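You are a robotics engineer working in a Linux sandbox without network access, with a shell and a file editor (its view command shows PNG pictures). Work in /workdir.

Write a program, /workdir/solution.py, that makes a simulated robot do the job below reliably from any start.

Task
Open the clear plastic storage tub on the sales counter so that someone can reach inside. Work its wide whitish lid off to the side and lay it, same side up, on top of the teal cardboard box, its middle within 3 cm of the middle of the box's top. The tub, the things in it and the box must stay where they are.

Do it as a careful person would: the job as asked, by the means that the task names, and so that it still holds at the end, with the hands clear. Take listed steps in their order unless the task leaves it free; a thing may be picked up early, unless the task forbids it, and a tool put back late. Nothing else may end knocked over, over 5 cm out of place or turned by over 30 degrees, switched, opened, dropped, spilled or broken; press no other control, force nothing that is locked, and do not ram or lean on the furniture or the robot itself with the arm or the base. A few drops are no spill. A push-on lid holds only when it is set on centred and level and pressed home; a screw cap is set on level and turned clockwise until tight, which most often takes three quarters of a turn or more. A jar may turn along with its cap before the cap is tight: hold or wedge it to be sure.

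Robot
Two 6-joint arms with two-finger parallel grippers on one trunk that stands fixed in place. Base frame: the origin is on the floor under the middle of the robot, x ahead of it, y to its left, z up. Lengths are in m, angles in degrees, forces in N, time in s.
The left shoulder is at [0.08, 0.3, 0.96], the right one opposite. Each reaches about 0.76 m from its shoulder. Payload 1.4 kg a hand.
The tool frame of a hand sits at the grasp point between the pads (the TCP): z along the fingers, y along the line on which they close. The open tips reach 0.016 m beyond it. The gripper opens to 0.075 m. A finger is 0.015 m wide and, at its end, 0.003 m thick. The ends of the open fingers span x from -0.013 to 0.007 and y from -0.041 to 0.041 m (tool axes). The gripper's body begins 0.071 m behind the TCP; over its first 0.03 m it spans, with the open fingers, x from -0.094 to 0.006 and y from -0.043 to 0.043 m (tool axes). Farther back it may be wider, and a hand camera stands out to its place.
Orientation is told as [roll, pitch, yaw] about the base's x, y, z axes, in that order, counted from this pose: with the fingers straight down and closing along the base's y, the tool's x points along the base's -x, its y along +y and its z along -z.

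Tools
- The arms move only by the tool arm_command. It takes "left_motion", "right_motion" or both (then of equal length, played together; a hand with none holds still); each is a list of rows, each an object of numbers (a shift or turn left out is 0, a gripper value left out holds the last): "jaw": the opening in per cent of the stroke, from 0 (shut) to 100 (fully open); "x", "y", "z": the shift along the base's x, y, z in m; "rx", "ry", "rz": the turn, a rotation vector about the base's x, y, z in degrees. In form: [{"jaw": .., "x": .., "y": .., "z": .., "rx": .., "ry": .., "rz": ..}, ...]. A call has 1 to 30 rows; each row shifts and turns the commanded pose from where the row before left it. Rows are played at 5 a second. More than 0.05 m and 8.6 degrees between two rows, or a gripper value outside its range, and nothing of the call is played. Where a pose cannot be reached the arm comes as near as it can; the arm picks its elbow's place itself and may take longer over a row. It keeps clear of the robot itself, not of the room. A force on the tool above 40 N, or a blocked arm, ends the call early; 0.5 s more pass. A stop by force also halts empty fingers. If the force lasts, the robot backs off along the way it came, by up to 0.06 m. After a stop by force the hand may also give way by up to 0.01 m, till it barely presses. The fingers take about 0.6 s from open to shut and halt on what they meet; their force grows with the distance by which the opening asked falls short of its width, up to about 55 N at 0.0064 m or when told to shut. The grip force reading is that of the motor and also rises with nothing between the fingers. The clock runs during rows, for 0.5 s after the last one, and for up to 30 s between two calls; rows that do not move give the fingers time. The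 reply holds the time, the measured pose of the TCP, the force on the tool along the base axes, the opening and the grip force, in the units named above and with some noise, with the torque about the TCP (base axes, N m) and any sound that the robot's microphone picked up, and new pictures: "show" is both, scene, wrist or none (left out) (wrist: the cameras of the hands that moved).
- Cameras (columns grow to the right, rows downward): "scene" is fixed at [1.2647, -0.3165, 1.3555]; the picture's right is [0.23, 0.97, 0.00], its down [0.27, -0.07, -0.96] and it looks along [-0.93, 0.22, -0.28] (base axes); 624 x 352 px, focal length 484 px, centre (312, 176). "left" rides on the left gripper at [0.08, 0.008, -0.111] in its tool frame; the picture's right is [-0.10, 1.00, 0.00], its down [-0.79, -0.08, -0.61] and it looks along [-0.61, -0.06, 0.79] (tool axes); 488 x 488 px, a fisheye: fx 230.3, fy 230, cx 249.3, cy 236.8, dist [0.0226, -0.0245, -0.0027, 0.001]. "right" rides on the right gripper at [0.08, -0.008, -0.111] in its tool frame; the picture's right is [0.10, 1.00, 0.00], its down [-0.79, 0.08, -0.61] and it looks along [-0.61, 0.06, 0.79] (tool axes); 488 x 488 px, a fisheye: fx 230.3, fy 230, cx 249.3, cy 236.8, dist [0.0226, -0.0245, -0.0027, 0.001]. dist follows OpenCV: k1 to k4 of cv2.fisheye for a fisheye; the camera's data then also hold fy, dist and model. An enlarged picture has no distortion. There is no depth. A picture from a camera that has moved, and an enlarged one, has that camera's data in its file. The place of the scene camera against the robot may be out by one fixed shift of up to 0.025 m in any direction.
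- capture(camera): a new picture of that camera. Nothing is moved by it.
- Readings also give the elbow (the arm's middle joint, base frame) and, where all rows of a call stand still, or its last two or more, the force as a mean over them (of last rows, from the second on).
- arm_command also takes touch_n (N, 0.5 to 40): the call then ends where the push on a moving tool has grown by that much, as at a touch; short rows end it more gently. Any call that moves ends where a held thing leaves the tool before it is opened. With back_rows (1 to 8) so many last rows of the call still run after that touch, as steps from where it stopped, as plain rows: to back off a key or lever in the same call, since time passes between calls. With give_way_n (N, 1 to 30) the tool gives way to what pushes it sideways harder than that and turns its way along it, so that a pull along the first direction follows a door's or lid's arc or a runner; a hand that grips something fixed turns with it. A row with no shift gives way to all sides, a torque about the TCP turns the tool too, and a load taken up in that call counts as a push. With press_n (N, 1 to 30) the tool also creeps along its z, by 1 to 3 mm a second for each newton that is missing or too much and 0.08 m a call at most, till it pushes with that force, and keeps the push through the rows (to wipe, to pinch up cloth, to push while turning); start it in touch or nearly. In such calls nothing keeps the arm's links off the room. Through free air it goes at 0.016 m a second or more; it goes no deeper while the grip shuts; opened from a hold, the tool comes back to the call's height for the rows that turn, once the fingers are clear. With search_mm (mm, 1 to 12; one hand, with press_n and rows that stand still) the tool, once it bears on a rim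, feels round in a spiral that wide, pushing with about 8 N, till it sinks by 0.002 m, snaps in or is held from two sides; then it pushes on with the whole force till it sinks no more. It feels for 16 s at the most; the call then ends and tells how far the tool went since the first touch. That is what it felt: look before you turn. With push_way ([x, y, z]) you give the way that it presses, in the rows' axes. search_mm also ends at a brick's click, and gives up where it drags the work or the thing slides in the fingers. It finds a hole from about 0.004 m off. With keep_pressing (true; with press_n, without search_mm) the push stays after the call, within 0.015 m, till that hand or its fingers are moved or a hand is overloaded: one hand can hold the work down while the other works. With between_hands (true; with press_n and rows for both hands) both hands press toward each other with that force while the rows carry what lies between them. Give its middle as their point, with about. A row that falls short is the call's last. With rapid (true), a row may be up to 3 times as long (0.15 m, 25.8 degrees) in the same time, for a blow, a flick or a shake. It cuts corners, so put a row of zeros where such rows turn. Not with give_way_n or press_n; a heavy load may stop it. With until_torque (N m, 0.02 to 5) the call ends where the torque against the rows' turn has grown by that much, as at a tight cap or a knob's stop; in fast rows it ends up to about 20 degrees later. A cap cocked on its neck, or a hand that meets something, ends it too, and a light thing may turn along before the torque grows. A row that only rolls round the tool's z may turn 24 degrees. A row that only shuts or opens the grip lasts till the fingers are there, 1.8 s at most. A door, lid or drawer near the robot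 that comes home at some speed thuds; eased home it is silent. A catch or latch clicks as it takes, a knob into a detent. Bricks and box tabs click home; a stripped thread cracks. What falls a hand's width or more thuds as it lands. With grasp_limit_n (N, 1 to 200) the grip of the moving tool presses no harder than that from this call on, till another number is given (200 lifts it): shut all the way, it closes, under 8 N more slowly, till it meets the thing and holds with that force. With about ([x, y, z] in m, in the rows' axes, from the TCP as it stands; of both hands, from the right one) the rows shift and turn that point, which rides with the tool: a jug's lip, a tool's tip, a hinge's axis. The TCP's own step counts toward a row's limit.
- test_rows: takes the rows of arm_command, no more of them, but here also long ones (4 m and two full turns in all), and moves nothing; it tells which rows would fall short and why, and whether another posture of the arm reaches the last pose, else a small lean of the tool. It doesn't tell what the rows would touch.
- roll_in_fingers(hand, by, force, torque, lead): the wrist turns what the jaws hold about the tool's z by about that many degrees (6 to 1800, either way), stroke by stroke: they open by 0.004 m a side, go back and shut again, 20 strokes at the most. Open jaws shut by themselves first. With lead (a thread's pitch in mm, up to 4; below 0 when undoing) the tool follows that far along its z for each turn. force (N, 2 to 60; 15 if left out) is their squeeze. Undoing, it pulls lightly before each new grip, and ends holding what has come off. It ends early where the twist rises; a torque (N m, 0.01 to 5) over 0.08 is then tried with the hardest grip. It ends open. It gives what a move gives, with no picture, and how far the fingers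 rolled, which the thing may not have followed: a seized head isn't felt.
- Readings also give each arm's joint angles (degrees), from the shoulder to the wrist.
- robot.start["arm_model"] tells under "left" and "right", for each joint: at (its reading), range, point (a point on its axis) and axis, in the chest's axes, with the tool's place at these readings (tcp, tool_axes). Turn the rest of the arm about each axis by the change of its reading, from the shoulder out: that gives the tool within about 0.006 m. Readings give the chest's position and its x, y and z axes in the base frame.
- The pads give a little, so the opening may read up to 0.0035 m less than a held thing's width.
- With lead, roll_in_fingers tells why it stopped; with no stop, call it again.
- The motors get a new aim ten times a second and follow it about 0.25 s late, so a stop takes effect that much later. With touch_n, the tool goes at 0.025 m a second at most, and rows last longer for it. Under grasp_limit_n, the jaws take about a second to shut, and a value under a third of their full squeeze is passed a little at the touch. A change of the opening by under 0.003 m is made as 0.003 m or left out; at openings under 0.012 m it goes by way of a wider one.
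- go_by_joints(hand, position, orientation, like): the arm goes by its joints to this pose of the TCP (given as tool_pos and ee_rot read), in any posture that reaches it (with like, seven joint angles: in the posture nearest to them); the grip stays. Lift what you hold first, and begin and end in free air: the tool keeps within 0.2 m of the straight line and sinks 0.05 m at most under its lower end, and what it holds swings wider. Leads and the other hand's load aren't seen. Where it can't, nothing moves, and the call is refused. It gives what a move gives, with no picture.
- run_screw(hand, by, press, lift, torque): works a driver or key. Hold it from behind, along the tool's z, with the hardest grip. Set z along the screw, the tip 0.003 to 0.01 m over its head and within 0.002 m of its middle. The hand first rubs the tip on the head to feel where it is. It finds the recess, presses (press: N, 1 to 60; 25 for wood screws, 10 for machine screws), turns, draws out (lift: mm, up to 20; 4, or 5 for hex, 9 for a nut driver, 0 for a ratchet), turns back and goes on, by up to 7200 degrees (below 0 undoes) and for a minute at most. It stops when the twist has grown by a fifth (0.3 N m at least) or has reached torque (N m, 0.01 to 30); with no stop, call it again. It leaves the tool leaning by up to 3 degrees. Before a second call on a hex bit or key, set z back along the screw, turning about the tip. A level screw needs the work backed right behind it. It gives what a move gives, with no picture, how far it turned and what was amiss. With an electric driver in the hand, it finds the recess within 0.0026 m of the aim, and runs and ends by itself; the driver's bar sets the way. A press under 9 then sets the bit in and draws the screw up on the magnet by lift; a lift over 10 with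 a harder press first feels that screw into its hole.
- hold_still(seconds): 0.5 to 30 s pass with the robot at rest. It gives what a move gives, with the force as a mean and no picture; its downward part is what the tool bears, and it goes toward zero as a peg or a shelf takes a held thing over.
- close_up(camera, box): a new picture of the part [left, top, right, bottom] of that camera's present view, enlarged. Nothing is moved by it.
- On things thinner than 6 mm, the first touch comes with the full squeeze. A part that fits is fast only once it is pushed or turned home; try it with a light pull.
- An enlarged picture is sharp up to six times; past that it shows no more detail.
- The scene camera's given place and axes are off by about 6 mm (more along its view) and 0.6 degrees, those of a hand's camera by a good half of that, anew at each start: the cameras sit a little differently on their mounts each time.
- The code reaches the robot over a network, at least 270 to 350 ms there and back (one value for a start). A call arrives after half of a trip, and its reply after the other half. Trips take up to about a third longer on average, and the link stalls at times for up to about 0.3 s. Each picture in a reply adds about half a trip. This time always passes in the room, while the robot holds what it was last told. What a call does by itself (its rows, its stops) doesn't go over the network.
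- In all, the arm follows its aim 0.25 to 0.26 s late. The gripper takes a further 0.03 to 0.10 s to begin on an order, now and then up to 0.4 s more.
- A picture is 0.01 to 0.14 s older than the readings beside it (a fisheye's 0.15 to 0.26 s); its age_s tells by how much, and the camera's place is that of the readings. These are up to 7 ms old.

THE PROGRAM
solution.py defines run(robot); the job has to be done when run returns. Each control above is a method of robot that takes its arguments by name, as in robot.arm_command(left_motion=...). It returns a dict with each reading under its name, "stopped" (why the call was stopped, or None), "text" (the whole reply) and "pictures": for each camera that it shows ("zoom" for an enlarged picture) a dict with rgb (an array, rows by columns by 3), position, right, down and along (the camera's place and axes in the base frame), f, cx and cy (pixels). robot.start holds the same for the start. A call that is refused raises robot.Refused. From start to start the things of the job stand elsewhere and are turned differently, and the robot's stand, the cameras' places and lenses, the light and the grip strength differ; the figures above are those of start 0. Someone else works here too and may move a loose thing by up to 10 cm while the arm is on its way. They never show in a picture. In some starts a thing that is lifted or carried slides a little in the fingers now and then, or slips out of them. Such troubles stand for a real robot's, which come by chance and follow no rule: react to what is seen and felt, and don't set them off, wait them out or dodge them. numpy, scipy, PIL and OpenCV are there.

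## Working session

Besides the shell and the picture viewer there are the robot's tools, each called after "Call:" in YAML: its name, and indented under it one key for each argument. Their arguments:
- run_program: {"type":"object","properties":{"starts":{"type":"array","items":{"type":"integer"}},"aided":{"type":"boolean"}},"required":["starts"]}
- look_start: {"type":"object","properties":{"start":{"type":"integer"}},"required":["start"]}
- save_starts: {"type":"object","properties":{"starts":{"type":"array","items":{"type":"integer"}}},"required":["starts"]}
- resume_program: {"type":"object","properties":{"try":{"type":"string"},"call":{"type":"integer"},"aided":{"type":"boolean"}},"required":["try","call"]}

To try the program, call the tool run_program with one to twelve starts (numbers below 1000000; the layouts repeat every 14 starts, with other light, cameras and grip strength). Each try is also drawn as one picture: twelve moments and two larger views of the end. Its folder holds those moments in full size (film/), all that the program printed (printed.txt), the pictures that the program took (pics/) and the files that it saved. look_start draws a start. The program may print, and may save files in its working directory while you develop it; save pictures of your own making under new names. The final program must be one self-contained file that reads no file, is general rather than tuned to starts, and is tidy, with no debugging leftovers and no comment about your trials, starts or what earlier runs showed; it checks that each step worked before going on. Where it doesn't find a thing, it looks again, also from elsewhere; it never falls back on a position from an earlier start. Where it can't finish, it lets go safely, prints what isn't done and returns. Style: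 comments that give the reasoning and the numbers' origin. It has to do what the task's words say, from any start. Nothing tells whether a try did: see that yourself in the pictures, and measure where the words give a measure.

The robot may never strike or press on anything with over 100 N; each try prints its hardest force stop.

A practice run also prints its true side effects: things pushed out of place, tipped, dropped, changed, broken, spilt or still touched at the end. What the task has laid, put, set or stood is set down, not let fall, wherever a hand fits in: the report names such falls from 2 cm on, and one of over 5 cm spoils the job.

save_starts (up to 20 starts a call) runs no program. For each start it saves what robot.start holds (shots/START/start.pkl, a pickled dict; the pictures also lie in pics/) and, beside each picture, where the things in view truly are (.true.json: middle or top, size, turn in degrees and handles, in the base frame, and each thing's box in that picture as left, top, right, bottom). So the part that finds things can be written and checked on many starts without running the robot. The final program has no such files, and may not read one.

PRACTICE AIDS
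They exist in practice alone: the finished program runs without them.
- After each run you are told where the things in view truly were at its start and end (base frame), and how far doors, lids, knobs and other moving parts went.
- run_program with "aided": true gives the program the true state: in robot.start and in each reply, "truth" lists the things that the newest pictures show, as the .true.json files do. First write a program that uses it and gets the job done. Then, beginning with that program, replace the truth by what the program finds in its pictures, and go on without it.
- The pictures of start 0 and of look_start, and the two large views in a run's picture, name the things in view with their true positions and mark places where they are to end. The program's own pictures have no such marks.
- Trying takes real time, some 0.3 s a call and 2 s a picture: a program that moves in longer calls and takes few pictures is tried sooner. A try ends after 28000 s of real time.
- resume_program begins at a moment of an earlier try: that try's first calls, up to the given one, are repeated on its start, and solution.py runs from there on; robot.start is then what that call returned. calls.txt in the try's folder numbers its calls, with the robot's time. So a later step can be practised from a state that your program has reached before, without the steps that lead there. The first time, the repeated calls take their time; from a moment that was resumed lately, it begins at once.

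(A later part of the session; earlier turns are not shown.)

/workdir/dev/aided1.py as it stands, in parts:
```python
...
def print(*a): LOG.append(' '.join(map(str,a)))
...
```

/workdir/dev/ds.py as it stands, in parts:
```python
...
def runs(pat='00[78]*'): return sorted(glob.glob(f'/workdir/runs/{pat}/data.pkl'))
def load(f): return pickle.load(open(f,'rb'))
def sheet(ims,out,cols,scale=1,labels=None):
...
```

View /workdir/pics/a.png

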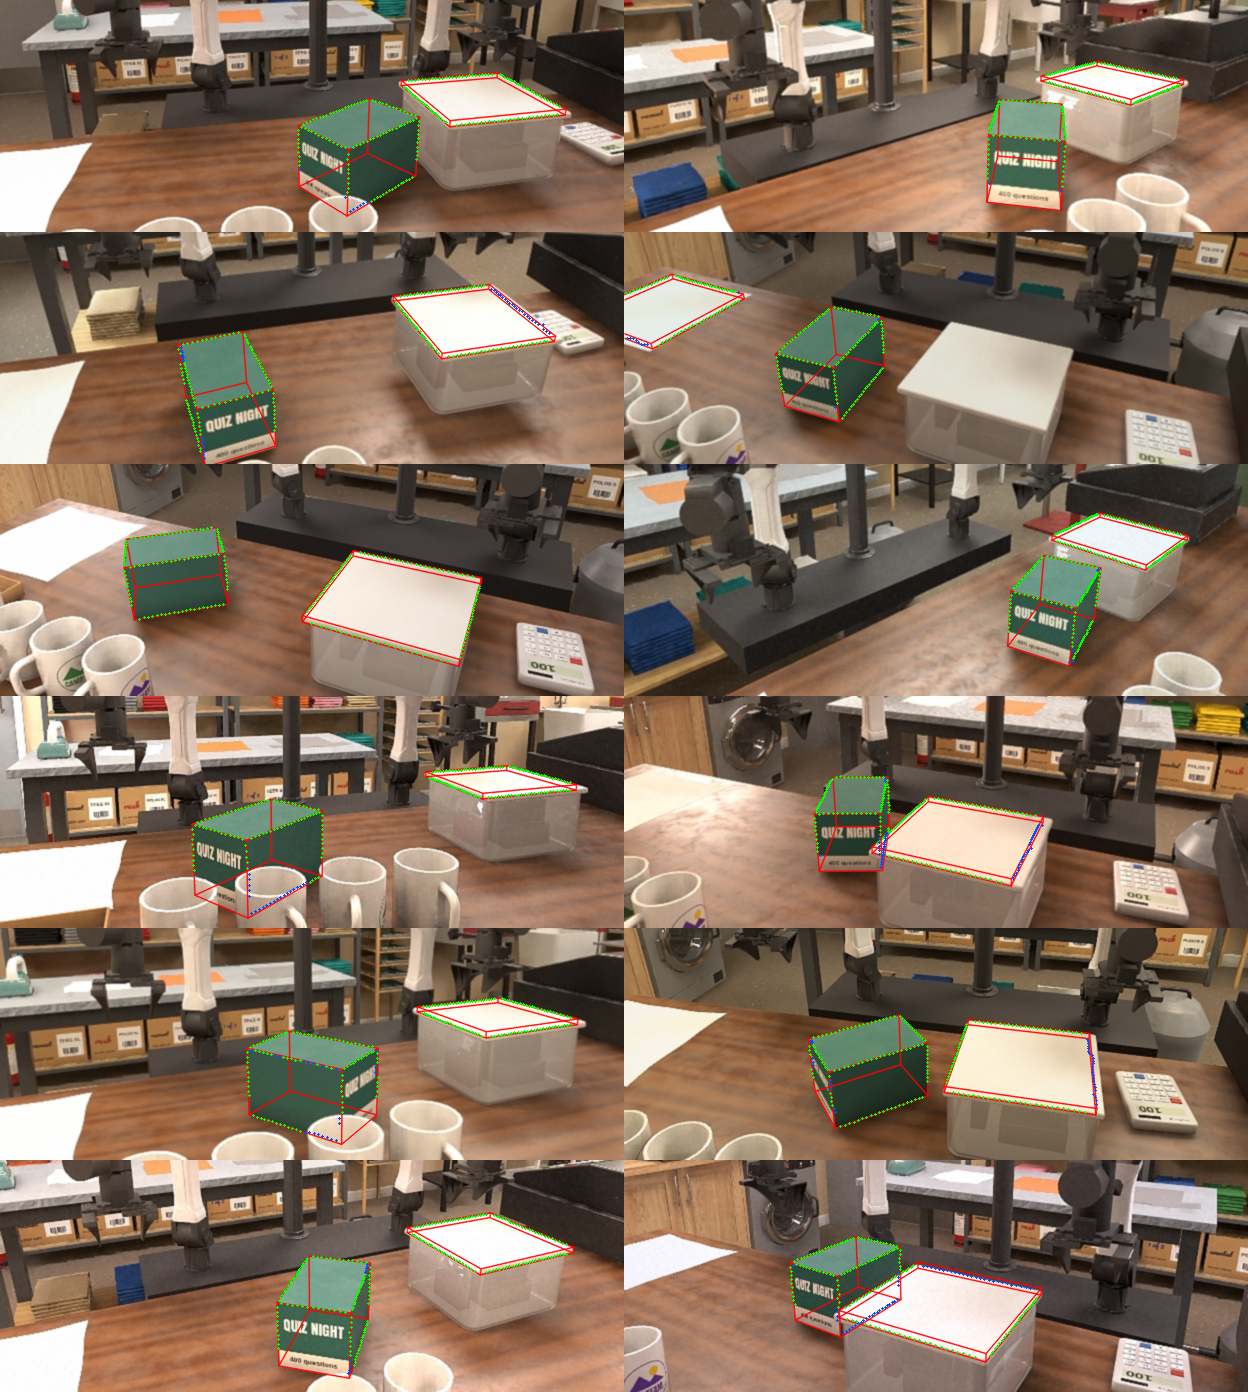

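```bash
cd /workdir && ls && ls dev && ls runs | tail -30 && wc -l dev/*.py && cat dev/vis.py
```

```text
dev
pics
runs
shots
solution.py
start0
tab.py
aided1.py
base.py
dbg.py
ds.py
e1.py
e2.py
e3.py
kin.py
mont.py
t1.py
t2.py
t3.py
vis.py
002_start1
003_start0
004_start0
005_start0
006_start0
007_start0
007_start7
008_start1
008_start10
008_start11
008_start12
008_start13
008_start2
008_start3
008_start4
008_start5
008_start6
008_start8
008_start9
009_start5
  215 dev/aided1.py
   37 dev/base.py
   23 dev/dbg.py
   12 dev/ds.py
   17 dev/e1.py
   18 dev/e2.py
   12 dev/e3.py
   43 dev/kin.py
   13 dev/mont.py
   20 dev/t1.py
   13 dev/t2.py
   15 dev/t3.py
  184 dev/vis.py
  622 total
import cv2
import numpy as np
from scipy.spatial.transform import Rotation

UP = np.array([0.0, 0.0, 1.0])
def turn(v): return Rotation.from_rotvec(v, degrees=True).as_matrix()
def turn_of(m): return Rotation.from_matrix(m).as_rotvec(degrees=True)
def rz(a): return turn(np.multiply.outer(a, UP))
def heading(v): return float(np.degrees(np.arctan2(v[1], v[0])))
def wrap(a, period=360.0): return (a + period / 2) % period - period / 2
def unit(v): return v / (np.linalg.norm(v, axis=-1, keepdims=True) + 1e-12)

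class View:
    def __init__(self, picture):
        self.rgb = cv2.GaussianBlur(np.asarray(picture["rgb"], np.float32), (0, 0), 0.7)
        self.eye = np.array(picture["position"], float)
        self.axes = np.array([picture[k] for k in ("right", "down", "along")], float)
        self.f = np.array([picture["f"], picture.get("fy", picture["f"])])
        self.middle = np.array([picture["cx"], picture["cy"]]) - PIX
        self.dist = picture["dist"] if picture.get("model") == "fisheye" else None
        self.size = np.array(self.rgb.shape[1::-1])
    def project(self, points):
        p = (points - self.eye) @ self.axes.T
        if self.dist is None:
            return p[..., :2] / np.maximum(p[..., 2:], 1e-3) * self.f + self.middle
        r = np.linalg.norm(p[..., :2], axis=-1, keepdims=True) + 1e-9
        t = np.minimum(np.arctan2(r, p[..., 2:]), 1.5)
        return p[..., :2] / r * t * np.polyval([*self.dist[::-1], 1], t * t) * self.f + self.middle
    def shows(self, uv):
        inside = ((uv > 2) & (uv < self.size - 3)).all(-1)
        if self.dist is not None:
            inside &= np.linalg.norm(uv - self.middle, axis=-1) < 1.08 * self.f[0]
        return inside
    def colour(self, uv):
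        flat = np.asarray(uv, np.float32).reshape(-1, 2)
        grid = np.resize(flat, (len(flat) // 1024 + 1, 1024, 2))
        out = cv2.remap(self.rgb, grid, None, cv2.INTER_LINEAR, borderMode=cv2.BORDER_REPLICATE)
        return out.reshape(-1, 3)[:len(flat)].reshape(*uv.shape[:-1], 3)
PIX=0.5

def white(rgb): return rgb.min(-1)
def teal(rgb):
    r, g, b = np.moveaxis(rgb, -1, 0)
    return np.clip(((g - r) / (g + r + 12) - 0.04) / 0.1, 0, 1) * (b < 1.25 * g + 4) * (b > 0.5 * g)

class Kind:
    def __init__(self, name, size, radius, period):
        self.name, self.size, self.radius, self.period = name, np.array(size), radius, period

LID = Kind("lid", (0.206, 0.216, 0.011), 0.004, 180)
BOX = Kind("box", (0.11, 0.17, 0.11), 0.0005, 180)
TUB = Kind("tub", (0.2, 0.21, 0.11), 0.0, 180)

class Thing:
    def __init__(self, kind, middle, rot, score=0.0):
        self.kind, self.middle, self.rot, self.score = kind, np.array(middle, float), rot, score
    @property
    def yaw(self): return heading(self.rot[:, 0])
    @property
    def tilt(self): return float(np.degrees(np.arccos(min(1.0, self.rot[2, 2]))))
    def corners(self):
        signs = np.array([(i, j, k) for i in (-1, 1) for j in (-1, 1) for k in (-1, 1)])
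        return self.middle + signs * self.kind.size / 2 @ self.rot.T
    def hides(self, eye, points):
        a, d = (eye - self.middle) @ self.rot, (points - eye) @ self.rot + 1e-12
        half = self.kind.size / 2 + 0.004
        t = np.sort([(-half - a) / d, (half - a) / d], axis=0)
        near, far = t[0].max(-1), t[1].min(-1)
        return (near < far) & (near < 1) & (far > 0)

E3=np.eye(3)
EDGES = np.array([(E3[k], i * E3[(k + 1) % 3], j * E3[(k + 2) % 3]) for k in range(3) for i in (-1, 1) for j in (-1, 1)])

def edge_points(kind, spacing):
    half = kind.size / 2 - kind.radius
    points, edges = [], []
    for edge in EDGES:
        length = 2 * half @ edge[0]
        count = int(length / spacing)
        for t in (np.arange(count) + 0.5) / max(count, 1) - 0.5:
            p = (edge[1] + edge[2]) * half + 0.94 * t * length * edge[0]
            if kind is BOX and p[2] < -0.025 and (edge[0][2] or edge[0][0]):
                continue
            points.append(p); edges.append(edge)
    return np.array(points), np.array(edges)

def sight(kind, points, edges, eye):
    """eye in the thing's frame (…,3)"""
    ray = eye[..., None, :] - points
    a, b = (ray * edges[:, 1]).sum(-1), (ray * edges[:, 2]).sum(-1)
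    outline, crease = (a > 0) != (b > 0), (a > 0) & (b > 0)
    out = unit(np.abs(b)[..., None] * edges[:, 1] + np.abs(a)[..., None] * edges[:, 2])
    return outline, crease, out

def contrast(kind, inner, outer):
    if kind is BOX:
        return teal(inner) - teal(outer)
    return np.clip((white(inner) - white(outer)) / (white(inner) + 20) / 0.3, -1, 1)

def search(view, kind, middles, rots, reach=0.007, count=4, hidden=()):
    ring = np.array([(0, 0, 0)] + [(np.cos(a), np.sin(a), 0) for a in np.arange(8) * np.pi / 4])
    top = ring * 0.75 * kind.size[0] / 2 + UP * kind.size[2] / 2
    uv = view.project(middles[:, None] + top)
    rgb = view.colour(uv)
    if kind is BOX:
        fill = teal(rgb).mean(1)
    else:
        w = white(rgb); mid = np.median(w, axis=1, keepdims=True)
        fill = ((np.abs(w - mid) < 0.15 * mid) & (w > 85) & (w > 0.62 * rgb.max(-1))).mean(1)
    keep = np.flatnonzero((fill > 0.75) & view.shows(uv[:, 0]))
    if not len(keep): return []
    points, edges = edge_points(kind, 0.035)
    found = []
    m = middles[keep]
    for rot in rots:
        outline, crease, out = sight(kind, points, edges, (view.eye - m) @ rot)
        i, j = np.nonzero(outline)
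        p, n = m[i] + (points[j] + kind.radius * out[i, j]) @ rot.T, out[i, j] @ rot.T
        a, b = view.project(p - reach * n), view.project(p + reach * n)
        c = contrast(kind, view.colour(a), view.colour(b)) * view.shows(b)
        found.append(np.bincount(i, c, len(m)) / np.bincount(i, minlength=len(m)) * fill[keep])
    found = np.array(found)
    best = []
    for k in np.argsort(-found, axis=None)[:3000]:
        r, i = np.unravel_index(k, found.shape)
        if all(np.linalg.norm(m[i] - t.middle) > 0.05 or np.linalg.norm(turn_of(rots[r] @ t.rot.T)) > 20 for t in best):
            best.append(Thing(kind, m[i], rots[r], found[r, i]))
            if len(best) == count: break
    return best

def fit(view, guess, spread, start=0.012, hidden=(), dbg=None):
    kind = guess.kind
    points, edges = edge_points(kind, 0.008)
    x = np.zeros(6)
    weights = 1 / np.array(spread, float)
    steps = np.linspace(-1, 1, 41)
    for reach in np.geomspace(start, 0.003, 7):
        middle, rot = guess.middle + x[:3], turn(x[3:]) @ guess.rot
        outline, crease, out = sight(kind, points, edges, (view.eye - middle) @ rot)
        use = outline | crease if kind is BOX else outline
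        p = middle + (points + kind.radius * out)[use] @ rot.T
        uv = view.project(p)
        along = unit(view.project(p + 0.002 * edges[use, 0] @ rot.T) - uv)
        across = np.c_[-along[:, 1], along[:, 0]]
        scale = ((view.project(p + 0.001 * out[use] @ rot.T) - uv) * across).sum(1) * 1000
        across *= np.where(scale < 0, -1, 1)[:, None]
        pixels = view.f[0] / np.linalg.norm(p - view.eye, axis=1)
        span = np.maximum(reach * pixels, 2.0)
        offsets = span[:, None] * steps
        line = uv[:, None] + offsets[..., None] * across[:, None]
        def band(shift):
            return np.mean([view.colour(line + shift * across[:, None] + k * along[:, None]) for k in (-1.5, 0, 1.5)], axis=0)
        inner, outer = band(-0.8), band(0.8)
        if kind is BOX:
            a, b = teal(band(-2.5)), teal(band(2.5))
            strength = np.linalg.norm(inner - outer, axis=-1) / 30 * np.where(outline[use, None], np.clip(a - b, 0, 1), 2 * a * b)
        else:
            strength = (white(inner) - white(outer)) / (white(band(-3)) + 20) / 0.15
        seen = view.shows(uv)
        for thing in hidden:
            seen &= ~thing.hides(view.eye, p)
        liked = strength * np.exp(-0.5 * (steps / 0.8) ** 2)
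        peak = (strength[:, 1:-1] >= strength[:, :-2]) & (strength[:, 1:-1] >= strength[:, 2:])
        k = np.argmax(liked[:, 1:-1] * peak, axis=1) + 1
        rows = np.arange(len(k))
        trust = np.clip(strength[rows, k], 0, 1) * peak[rows, k - 1] * seen
        miss = offsets[rows, k]
        moves = [np.tile(e, (len(p), 1)) for e in E3] + [np.cross(e, p - middle) * np.pi / 180 for e in E3]
        jac = np.array([((view.project(p + 1e-4 * d) - uv) * across).sum(1) * 1e4 for d in moves]).T
        dx = np.zeros(6)
        for soft in (0.6, 0.4, 0.3, 0.25):
            w = trust / (1 + ((miss - jac @ dx) / (soft * span)) ** 2) ** 2 / NOISE ** 2
            info = jac.T @ (w[:, None] * jac) + np.diag(weights ** 2)
            dx = np.linalg.solve(info, jac.T @ (w * miss) - weights ** 2 * x)
        x += dx
    good = (trust > 0.2) & (np.abs(miss - jac @ dx) < np.maximum(1.0, 0.0015 * pixels))
    res=Thing(kind, guess.middle + x[:3], turn(x[3:]) @ guess.rot, good.sum() / max(seen.sum(), 0.6 * len(seen)))
    res.dbg=(line[rows,k],good,seen); res.rms=np.sqrt(np.mean((miss - jac @ dx)[good]**2)) if good.any() else 9
    return res
NOISE=2.0

def grid(low, high, step):
    axes = [np.arange(a, b + 1e-6, s) for a, b, s in zip(low, high, np.broadcast_to(step, 3))]
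    return np.stack(np.meshgrid(*axes), -1).reshape(-1, 3)
```

```bash
cd /workdir && cat dev/aided1.py && cat dev/ds.py dev/dbg.py dev/t3.py
```

```text
import numpy as np, pickle
from scipy.spatial.transform import Rotation as Rot
np.set_printoptions(precision=4,suppress=True,linewidth=200)
UP=np.array([0,0,1.])
LID=np.array([0.206,0.216,0.011]); BOX=np.array([0.11,0.17,0.11]); TUB=np.array([0.2,0.21,0.11])
def turn(v): return Rot.from_rotvec(v,degrees=True).as_matrix()
def turn_of(R): return Rot.from_matrix(R).as_rotvec(degrees=True)
def rz(a): return turn([0,0,a])
def heading(v): return np.degrees(np.arctan2(v[1],v[0]))
def wrap(a,p=360): return (a+p/2)%p-p/2
def hand_rot(yaw,dip,roll):
    return rz(yaw)@turn([0,dip-90,0])@np.diag([-1.,1,-1])@rz(roll)
class Arm:
    def __init__(s,start,hand):
        m=start['arm_model'][hand]; c=np.array(start['chest position']); A=np.array(start['chest axes']).T
        s.idx=[i for i,a in enumerate(m['axis']) if np.linalg.norm(a)>0.5]
        s.at=np.array(m['at'])[s.idx]; s.rng=np.array(m['range'])[s.idx]+[3,-3]
        s.pt=np.array(m['point'])[s.idx]@A.T+c; s.ax=np.array(m['axis'])[s.idx]@A.T
        s.ax/=np.linalg.norm(s.ax,axis=1)[:,None]
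        s.tcp=A@np.array(m['tcp'])+c; s.R=Rot.from_matrix(A@np.array(m['tool_axes']).T).as_matrix()
    def fk(s,q):
        R=np.eye(3);t=np.zeros(3);P=[];X=[]
        Qs=turn(s.ax*(q-s.at)[:,None])
        for i in range(6):
            P.append(R@s.pt[i]+t);X.append(R@s.ax[i])
            t=t+R@(s.pt[i]-Qs[i]@s.pt[i]);R=R@Qs[i]
        return R@s.tcp+t,R@s.R,np.array(P),np.array(X)
    def ik(s,p,R):
        q=np.array([heading(p-s.pt[0])*s.ax[0,2],25,100,0,90,0.])
        for k in range(50):
            pp,RR,P,X=s.fk(q)
            e=np.r_[p-pp,0.2*np.radians(turn_of(R@RR.T))]
            if np.linalg.norm(e)<5e-4: return q if q[2]>30 else None
            J=np.vstack([np.cross(X,pp-P).T,0.2*X.T])
            d=np.degrees(np.linalg.solve(J.T@J+1e-4*np.eye(6),J.T@e))
            q=np.clip(q+d*min(1,25/np.abs(d).max()),*s.rng.T)
class Thing:
    def __init__(s,c,yaw,size): s.c=np.array(c,float); s.yaw=yaw; s.size=size
    def gap(s,pts):
        d=np.abs((pts-s.c[:2])@rz(s.yaw)[:2,:2])-s.size[:2]/2
        return (np.linalg.norm(np.maximum(d,0),axis=-1)+np.minimum(d.max(-1),0)).min(-1)
def outline(corners,step=0.012):
    c=np.array(corners,float)
    return np.vstack([np.linspace(a,b,int(np.linalg.norm(b-a)/step)+1,endpoint=False) for a,b in zip(c,np.roll(c,-1,0))])
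FINGER=outline([(0.016,-0.013),(0.016,0.007),(-0.071,0.0),(-0.071,-0.075)])
BODY=outline([(-0.071,-0.094),(-0.071,0.006),(-0.085,0.105),(-0.21,0.105),(-0.28,0),(-0.28,-0.094)])
HAND=np.vstack([FINGER,BODY])
RIM=outline(np.array([(1,1),(1,-1),(-1,-1),(-1,1)])*LID[:2]/2)
def placed(pts,p,yaw): return pts@rz(yaw)[:2,:2].T+p[:2]
def short(gap,want): return max(0,want-gap)**2/0.01**2
def put_options(g,gyaw,box,tub,now):
    out=[]
    away=box.c-tub.c; away[2]=0; away/=np.linalg.norm(away)
    for yaw in np.arange(-45,96,5.):
        lyaw=yaw-gyaw; arm=rz(lyaw)@g
        for off in (np.zeros(3),0.008*away,0.008*arm/np.linalg.norm(arm)):
            c=box.c+off; c[2]=box.c[2]+BOX[2]/2+LID[2]/2
            p=c+arm; h=placed(HAND,p,yaw)
            gb,gt,gl=box.gap(h),tub.gap(h),tub.gap(placed(RIM,c,lyaw))
            cost=2*short(gb,0.025)+short(gt,0.03)+short(gl,0.02)+((yaw-now)/60)**2+((yaw-25)/60)**2+0.3*off.any()
            out.append((cost,p,yaw,c,(gb,gt,gl)))
    return sorted(out,key=lambda o:o[0])
def plan(arm,lid,box,tub):
    gs=[]
    D=0.036
    for side in range(4):
        hx,hy=(LID[:2] if side%2==0 else LID[1::-1])/2
        for u in np.linspace(-1,1,9)*(hy-D):
            tip=rz(90*side)@[-(hx-D),u,0]
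            for rel in range(-30,46,10):
                gyaw=90*side+rel; yaw=wrap(lid.yaw+gyaw)
                if not -35<yaw<90: continue
                z=rz(gyaw)[:,0]; g=tip-0.016*z
                side_lever=abs(np.cross(z,tip)[2])
                if side_lever>0.075: continue
                p=lid.c+rz(lid.yaw)@g; h=placed(HAND,p,yaw)
                gt,gb,gl=tub.gap(h),box.gap(h),lid.gap(placed(BODY,p,yaw))
                if min(gt,gb,gl)<0.004: continue
                cost=short(gt,0.018)+short(gb,0.035)+short(gl,0.02)+(side_lever/0.06)**2+((yaw-25)/40)**2
                gs.append((cost,g,gyaw,p,yaw,(gt,gb,gl)))
    allp=[]
    for cost,g,gyaw,p,yaw,gaps in sorted(gs,key=lambda o:o[0])[:30]:
        if arm.ik(p,hand_rot(yaw,0,90)) is None: continue
        for o in put_options(g,gyaw,box,tub,yaw)[:10]:
            if arm.ik(o[1],hand_rot(o[2],0,90)) is not None:
                allp.append((cost+o[0],g,gyaw,p,yaw,gaps,o)); break
    return min(allp,key=lambda o:o[0])
class Job:
    def __init__(s,robot):
        s.r=robot; s.last=robot.start; s.arm={h:Arm(robot.start,h) for h in('left','right')}; s.data=[]; s.T={}
        s.note(robot.start,'start'); s.scene=robot.start['pictures']['scene']
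    def note(s,r,tag):
        s.last=r
        for t in r.get('truth',[]): s.T[t['name']]=t
        if r.get('pictures'): s.data.append((tag,{k:v for k,v in r.items()}))
    def show(s,h,tag):
        l=s.last
        print(f"{tag:8s} t{l['time_s']} {h[0]}",l[h+'_tool_pos'],l[h+'_ee_rot'],'F',l[h+'_contact_force'],'gap',l[h+'_finger_gap'],l[h+'_grasp_force'],' | '.join(f"{t['name'][-3:]} {t['centre']} {t['yaw']} {t['tilt']}" for t in [s.T[n] for n in('storage tub lid','quiz game box','clear storage tub')]))
        extra=[x for x in l['text'].split('\n') if not x.startswith(('left_','right_','chest','time_s')) and 'allow a turn' not in x]
        if extra: print('     !!',extra)
    def pose(s,h): return np.array(s.last[h+'_tool_pos']),Rot.from_euler('xyz',s.last[h+'_ee_rot'],degrees=True).as_matrix()@np.diag([-1.,1,-1])
    def play(s,h,steps,jaw=None,tag='',**k):
        rows=[dict(zip(('x','y','z','rx','ry','rz'),map(float,st))) for st in steps]
        if jaw is not None:
            for r in rows: r['jaw']=jaw
        for i in range(0,len(rows),30):
            s.note(s.r.arm_command(**{h+'_motion':rows[i:i+30]},**k),tag); s.show(h,tag)
            if s.last['stopped']: return False
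        return True
    def shift(s,h,d,rv=(0,0,0),step=0.02,ang=5,**k):
        n=int(max(1,np.ceil(np.linalg.norm(d)/step),np.ceil(np.linalg.norm(rv)/ang)))
        return s.play(h,[np.r_[d,rv]/n]*n,**k)
    def line(s,h,p,R,**k):
        p0,R0=s.pose(h); return s.shift(h,p-p0,turn_of(R@R0.T),**k)
    def settle(s,h,p,R,tol=0.004):
        for i in range(3):
            p0,R0=s.pose(h)
            if np.linalg.norm(p-p0)<tol and np.linalg.norm(turn_of(R@R0.T))<1.2: break
            s.line(h,p,R,step=0.01,tag='settle')
    def travel(s,h,p,R,**k):
        a=s.arm[h]; q0=np.array(s.last[h+'_joint angles'])[a.idx]; q1=a.ik(p,R)
        for n in range(2,90):
            P=[a.fk(q0+(q1-q0)*t)[:2] for t in np.linspace(0,1,n)]
            st=np.array([np.r_[b[0]-c[0],turn_of(b[1]@c[1].T)] for c,b in zip(P,P[1:])])
            if np.linalg.norm(st[:,:3],axis=1).max()<0.04 and np.linalg.norm(st[:,3:],axis=1).max()<8: break
        return s.play(h,st,**k)
    def thing(s,n,size,dy=0): t=s.T[n]; return Thing(t['centre'],wrap(t['yaw']+dy,180),size)
    def lid(s): return s.thing('storage tub lid',LID,90)
    def box(s): return s.thing('quiz game box',BOX)
    def tub(s): return s.thing('clear storage tub',TUB,90)
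    def zoom(s,things,tag):
        c=s.scene; P=np.vstack([t.c+np.array([[i,j,k] for i in(-1,1) for j in(-1,1) for k in(-1,1)])*t.size/2@rz(t.yaw).T for t in things])-c['position']
        uv=np.c_[P@c['right'],P@c['down']]/(P@c['along'])[:,None]*c['f']+[c['cx'],c['cy']]
        b=np.r_[np.maximum(uv.min(0)-30,0),np.minimum(uv.max(0)+30,[624,352])]
        s.note(s.r.close_up(camera='scene',box=[int(v) for v in b]),tag)
    def snap(s,cam,tag): s.note(s.r.capture(camera=cam),tag)
    def sn(s,cam,tag):
        l=s.last; s.snap(cam,tag); s.last={**l,**s.last}
    def zm(s,things,tag):
        l=s.last; s.zoom(things,tag); s.last={**l,**s.last}
    def do(s):
        L='left';H='right'
        lid=s.lid(); s.zm([lid],'lid0'); s.zm([s.box()],'box0')
        base=s.arm[L].pt[0]
        yaw=heading(lid.c-base)
        s.travel(L,np.array([0.38,0.29,1.13]),hand_rot(yaw/2,55,20),jaw=0,tag='rise')
        Rp=hand_rot(yaw,50,90)
        s.travel(L,lid.c+rz(yaw)@[-0.06,0,0.12],Rp,tag='lhover',show='wrist')
        s.zm([s.lid()],'lid1')
        lid=s.lid(); tub=s.tub()
        way=-rz(wrap(lid.yaw,90))[:,0]
        touch=lid.c+way*0.005-Rp[:,2]*0.016+UP*(LID[2]/2+0.002)
        s.line(L,touch+UP*0.04,Rp,tag='over')
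        s.line(L,touch+UP*0.012,Rp,step=0.01,tag='near')
        lag=0
        for i in range(10):
            z=s.pose(L)[0][2]
            s.shift(L,-UP*0.008+way*0.003,step=0.005,tag='press')
            d=0.008-(z-s.pose(L)[0][2]); lag=max(0,lag+d)
            if lag>0.020: break
        s.shift(L,way*0.055,step=0.006,tag='drag')
        s.zm([s.lid()],'lid2')
        got=(s.lid().c-tub.c)@way
        s.shift(L,way*np.clip(0.052-got,0,0.03)*1.2,step=0.006,tag='drag2')
        s.shift(L,UP*0.03-way*0.018,step=0.01,tag='ease')
        s.shift(L,UP*0.05,tag='up')
        s.travel(L,np.array([0.40,0.36,1.25]),hand_rot(0,30,80),tag='park',show='wrist')
        s.zm([s.lid()],'lid3'); s.zm([s.box()],'box3')
        lid,box,tub=s.lid(),s.box(),s.tub()
        pl=plan(s.arm[H],lid,box,tub); print('plan',pl)
        _,g,gyaw,p,yaw,_,_=pl
        R=hand_rot(yaw,0,90); z=R[:,2]
        s.travel(H,np.array([0.30,-0.40,1.14]),hand_rot(-10,50,20),jaw=70,tag='rise')
        s.travel(H,p-z*0.07+UP*0.12,R,tag='rhover',show='both')
        lid,box,tub=s.lid(),s.box(),s.tub()
        pl=plan(s.arm[H],lid,box,tub); print('plan',pl)
        _,g,gyaw,p,yaw,_,_=pl
        R=hand_rot(yaw,0,90); z=R[:,2]; p=p+UP*0.002
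        s.line(H,p-z*0.07+UP*0.06,R,tag='rlow',show='wrist')
        s.line(H,p-z*0.07,R,tag='front'); s.settle(H,p-z*0.07,R)
        s.line(H,p,R,step=0.012,tag='in'); s.settle(H,p,R)
        s.sn(H,'in')
        s.play(H,[np.zeros(6)],jaw=30,tag='shut'); s.play(H,[np.zeros(6)]*2,jaw=0,tag='shut')
        s.shift(H,UP*0.085,step=0.01,tag='lift'); s.settle(H,p+UP*0.07,R,0.008)
        s.zm([s.lid()],'held'); s.sn(H,'held')
        box=s.box()
        for o in put_options(g,gyaw,box,tub,yaw):
            if s.arm[H].ik(o[1],hand_rot(o[2],0,90)) is not None: break
        print('put',o)
        p=o[1]; R=hand_rot(o[2],0,90)
        s.line(H,p+UP*0.07,R,step=0.02,ang=4,tag='carry'); s.settle(H,p+UP*0.07,R,0.005)
        s.zm([s.lid(),s.box()],'above'); s.sn(H,'above'); s.sn(L,'above')
        s.line(H,p+UP*0.012,R,step=0.01,tag='lower')
        lag=0
        for i in range(10):
            z0=s.pose(H)[0][2]
            s.shift(H,-UP*0.006,step=0.003,tag='down')
            lag=max(0,lag+0.005-(z0-s.pose(H)[0][2]))
            if lag>0.005: break
        s.zm([s.lid(),s.box()],'down'); s.sn(H,'down')
        pr,Rr=s.pose(H)
        s.play(H,[np.zeros(6)],jaw=22,tag='open'); s.play(H,[np.zeros(6)],jaw=95,tag='open')
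        s.line(H,pr+UP*0.006,R,tag='centre')
        s.shift(H,-R[:,2]*0.08,step=0.012,tag='out')
        s.shift(H,UP*0.1,tag='away',show='wrist')
        s.zm([s.lid(),s.box()],'end')
        print('RESULT',np.linalg.norm((s.lid().c-s.box().c)[:2]))
LOG=[]
def print(*a): LOG.append(' '.join(map(str,a)))
def run(robot):
    j=Job(robot)
    try: j.do()
    finally:
        pickle.dump(j.data,open('data.pkl','wb')); open('log.txt','w').write('\n'.join(LOG)+'\n')
        import builtins; builtins.print([l[:150] for l in LOG if '!!' in l],LOG[-1])
import pickle,glob,numpy as np,cv2
from PIL import Image,ImageDraw
def runs(pat='00[78]*'): return sorted(glob.glob(f'/workdir/runs/{pat}/data.pkl'))
def load(f): return pickle.load(open(f,'rb'))
def sheet(ims,out,cols,scale=1,labels=None):
    ims=[cv2.resize(i,None,fx=scale,fy=scale,interpolation=cv2.INTER_AREA) for i in ims]
    h=max(i.shape[0] for i in ims);w=max(i.shape[1] for i in ims)
    M=Image.new('RGB',(w*cols,h*((len(ims)+cols-1)//cols)))
    for k,i in enumerate(ims):
        M.paste(Image.fromarray(i),((k%cols)*w,(k//cols)*h))
        if labels: ImageDraw.Draw(M).text(((k%cols)*w+3,(k//cols)*h+3),str(labels[k]),fill=(255,255,0))
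    M.save('/workdir/pics/'+out)
from ds import *
import json
def draw(view,things,pic=None,col=(255,0,0)):
    from vis import EDGES
    im=np.ascontiguousarray((view.rgb if pic is None else pic).astype(np.uint8)).copy()
    for t in things:
        if t is None: continue
        for e in EDGES:
            P=t.middle+(((e[1]+e[2])+np.linspace(-1,1,12)[:,None]*e[0])*t.kind.size/2)@t.rot.T
            cv2.polylines(im,[np.clip(view.project(P)*16,-1e6,1e6).astype(np.int32)],False,col,1,cv2.LINE_AA,4)
        if hasattr(t,'dbg'):
            for p,g,s in zip(*t.dbg):
                if s: cv2.circle(im,tuple(int(round(v)) for v in p),1,(0,255,0) if g else (0,80,255),-1)
    return im
NAMES={'lid':('storage tub lid',90),'box':('quiz game box',0),'tub':('clear storage tub',90)}
def true(kind,truth):
    from vis import Thing,rz
    n,d=NAMES[kind.name]
    for t in truth:
        if t['name']==n: return Thing(kind,t['centre'],rz(t['yaw']+d))
def shot(s):
    st=load(f'/workdir/shots/{s}/start.pkl'); tr=json.load(open(f'/workdir/shots/{s}/pics/000_scene.true.json'))['things']
    return st,tr
from vis import *
from dbg import *
import time,sys
np.set_printoptions(precision=1,suppress=True,linewidth=200)
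ims=[]
for s in range(int(sys.argv[1]),int(sys.argv[2])):
    st,tr=shot(s); v=View(st['pictures']['scene']); t0=time.time(); out=[];txt=''
    for kind,yaws in((LID,np.arange(-45,45,7.5)),(BOX,np.arange(0,180,10))):
        G=grid((0.3,-0.55,0.98),(0.8,0.55,1.09),0.012)-UP*kind.size[2]/2
        c=search(v,kind,G,rz(yaws))
        f=[fit(v,g,[0.05,0.05,0.05,0.5,0.5,10]) for g in c]
        b=max(f,key=lambda t:t.score); T=true(kind,tr); out.append(b)
        txt+=f' {kind.name} {(b.middle-T.middle)*1000} {wrap(b.yaw-T.yaw,180):.1f} '+' '.join(f'{g.score:.2f}>{h.score:.2f}{"*" if np.linalg.norm(h.middle-b.middle)>0.05 else ""}' for g,h in zip(c,f))
    print(s,txt,f'{time.time()-t0:.1f}s'); ims.append(draw(v,out)[120:])
sheet(ims[:12],'a.png',2)
```

```bash
cd /workdir/dev && cat > t4.py <<'E'
from ds import *
import sys
R=runs()
d=load(R[int(sys.argv[1])])
ims=[];lab=[]
for tag,r in d:
    for k,p in r['pictures'].items():
        im=np.asarray(p['rgb']); 
        if im.shape[0]==488: im=cv2.resize(im,(352,352),interpolation=cv2.INTER_AREA)
        ims.append(im);lab.append(tag+' '+k)
print(lab)
sheet(ims,'a.png',5,0.62,lab)
E
python3 t4.py 3; python3 - <<'E'
import sys; sys.path.insert(0,'/workdir/dev')
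from ds import *
print(runs())
d=load(runs()[3])
for tag,r in d[:4]:
    for k,p in r['pictures'].items(): print(tag,k,{a:b for a,b in p.items() if a!='rgb'})
print(d[0][1]['truth'])
E
```

```text
['start scene', 'start right', 'start left', 'lid0 zoom', 'box0 zoom', 'lhover left', 'lid1 zoom', 'lid2 zoom', 'park left', 'lid3 zoom', 'box3 zoom', 'rhover scene', 'rhover right', 'rlow right', 'in right', 'held zoom', 'held right', 'above zoom', 'above right', 'above left', 'down zoom', 'down right', 'away right', 'end zoom']
['/workdir/runs/007_start0/data.pkl', '/workdir/runs/007_start7/data.pkl', '/workdir/runs/008_start1/data.pkl', '/workdir/runs/008_start10/data.pkl', '/workdir/runs/008_start11/data.pkl', '/workdir/runs/008_start12/data.pkl', '/workdir/runs/008_start13/data.pkl', '/workdir/runs/008_start2/data.pkl', '/workdir/runs/008_start3/data.pkl', '/workdir/runs/008_start4/data.pkl', '/workdir/runs/008_start5/data.pkl', '/workdir/runs/008_start6/data.pkl', '/workdir/runs/008_start8/data.pkl', '/workdir/runs/008_start9/data.pkl']
start scene {'position': array([ 1.1871, -0.4763,  1.3888]), 'right': array([0.3964, 0.9181, 0.    ]), 'down': array([ 0.3102, -0.134 , -0.9412]), 'along': array([-0.8641,  0.3731, -0.3379]), 'f': 483.6, 'cx': 312.0, 'cy': 176.0, 'age_s': 0.08}
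start right {'position': array([ 0.1562, -0.4678,  1.1464]), 'right': array([-0.0908,  0.9959, -0.0064]), 'down': array([0.7903, 0.076 , 0.608 ]), 'along': array([ 0.6059,  0.0501, -0.7939]), 'f': 230.3, 'cx': 249.3, 'cy': 236.8, 'fy': 230.0, 'dist': array([ 0.0226, -0.0245, -0.0027,  0.001 ]), 'model': 'fisheye', 'age_s': 0.215}
start left {'position': array([0.2231, 0.31  , 1.1443]), 'right': array([0.0987, 0.9951, 0.0051]), 'down': array([ 0.7832, -0.0809,  0.6164]), 'along': array([ 0.6138, -0.0567, -0.7875]), 'f': 230.3, 'cx': 249.3, 'cy': 236.8, 'fy': 230.0, 'dist': array([ 0.0226, -0.0245, -0.0027,  0.001 ]), 'model': 'fisheye', 'age_s': 0.179}
lid0 zoom {'position': array([ 1.1871, -0.4763,  1.3888]), 'right': array([0.3964, 0.9181, 0.    ]), 'down': array([ 0.3102, -0.134 , -0.9412]), 'along': array([-0.8641,  0.3731, -0.3379]), 'f': 1311.9, 'cx': -168.2, 'cy': 90.5, 'age_s': 0.081}
box0 zoom {'position': array([ 1.1871, -0.4763,  1.3888]), 'right': array([0.3964, 0.9181, 0.    ]), 'down': array([ 0.3102, -0.134 , -0.9412]), 'along': array([-0.8641,  0.3731, -0.3379]), 'f': 1031.6, 'cx': 284.3, 'cy': -23.5, 'age_s': 0.059}
lhover left {'position': array([0.4505, 0.2659, 1.2481]), 'right': array([ 0.7009, -0.3145,  0.6402]), 'down': array([-0.6686, -0.6021,  0.4363]), 'along': array([ 0.2483, -0.7339, -0.6323]), 'f': 230.3, 'cx': 249.3, 'cy': 236.8, 'fy': 230.0, 'dist': array([ 0.0226, -0.0245, -0.0027,  0.001 ]), 'model': 'fisheye', 'age_s': 0.182}
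[{'name': 'storage tub lid', 'centre': [0.55, 0.15, 1.035], 'size': [0.216, 0.206, 0.011], 'yaw': -90.0, 'tilt': 0, 'foot_top_z': [1.03, 1.041]}, {'name': 'quiz game box', 'centre': [0.569, -0.18, 0.975], 'size': [0.11, 0.17, 0.11], 'yaw': 51.0, 'tilt': 0, 'foot_top_z': [0.92, 1.03]}, {'name': 'calculator', 'centre': [0.377, 0.41, 0.93], 'size': [0.1, 0.145, 0.02], 'yaw': -85.0, 'tilt': 0, 'foot_top_z': [0.92, 0.94]}, {'name': 'clear storage tub', 'centre': [0.55, 0.15, 0.975], 'size': [0.21, 0.2, 0.11], 'yaw': -90.0, 'tilt': 0, 'foot_top_z': [0.92, 1.03]}, {'name': 'bandana', 'centre': [0.481, -0.691, 0.92], 'corners': [[0.617, -0.833, 0.921], [0.62, -0.551, 0.921], [0.336, -0.544, 0.921], [0.333, -0.825, 0.921]], 'top_z': 0.921, 'own_corners': [[0.336, -0.544, 0.921], [0.333, -0.825, 0.921], [0.617, -0.833, 0.921], [0.62, -0.551, 0.921]], 'lies_open': 1.0}, {'name': 'till cash drawer', 'centre': [0.345, 0.7, 0.956], 'handles': [[0.176, 0.7, 0.976]], 'moves': 'slides', 'axis': [-1.0, 0.0, 0.0], 'now': 0.0, 'shut_open': [0.0, 0.3]}]
```

View /workdir/pics/a.png

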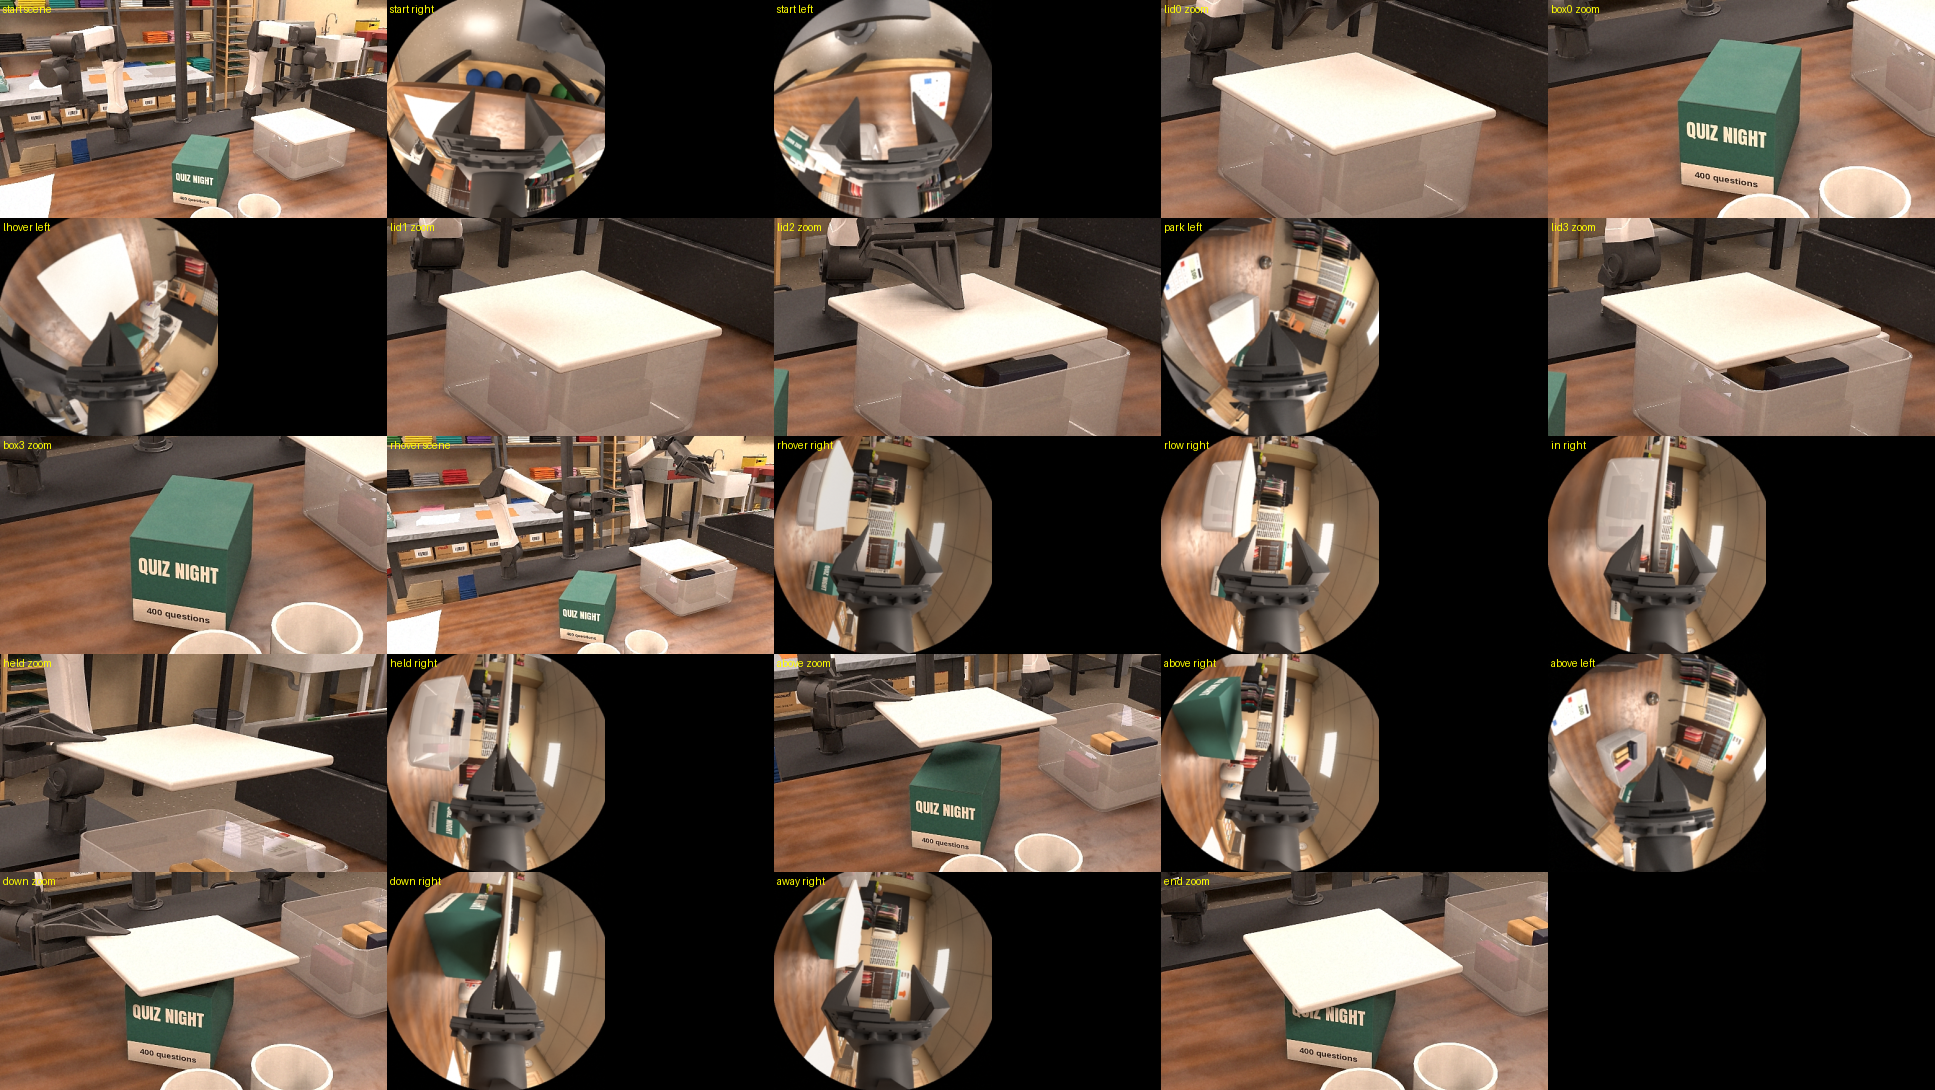

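```bash
cd /workdir/dev && cat > t5.py <<'E'
from ds import *
import sys
ims=[];lab=[]
for f in runs():
    for tag,r in load(f):
        if tag==sys.argv[1]:
            ims.append(np.asarray(r['pictures'][sys.argv[2]]['rgb']));lab.append(f.split('/')[3])
sheet(ims[:12],'a.png',3 if sys.argv[2] in('zoom','scene') else 4,1,lab)
E
python3 t5.py lid0 zoom
```

```text
(no output)
```

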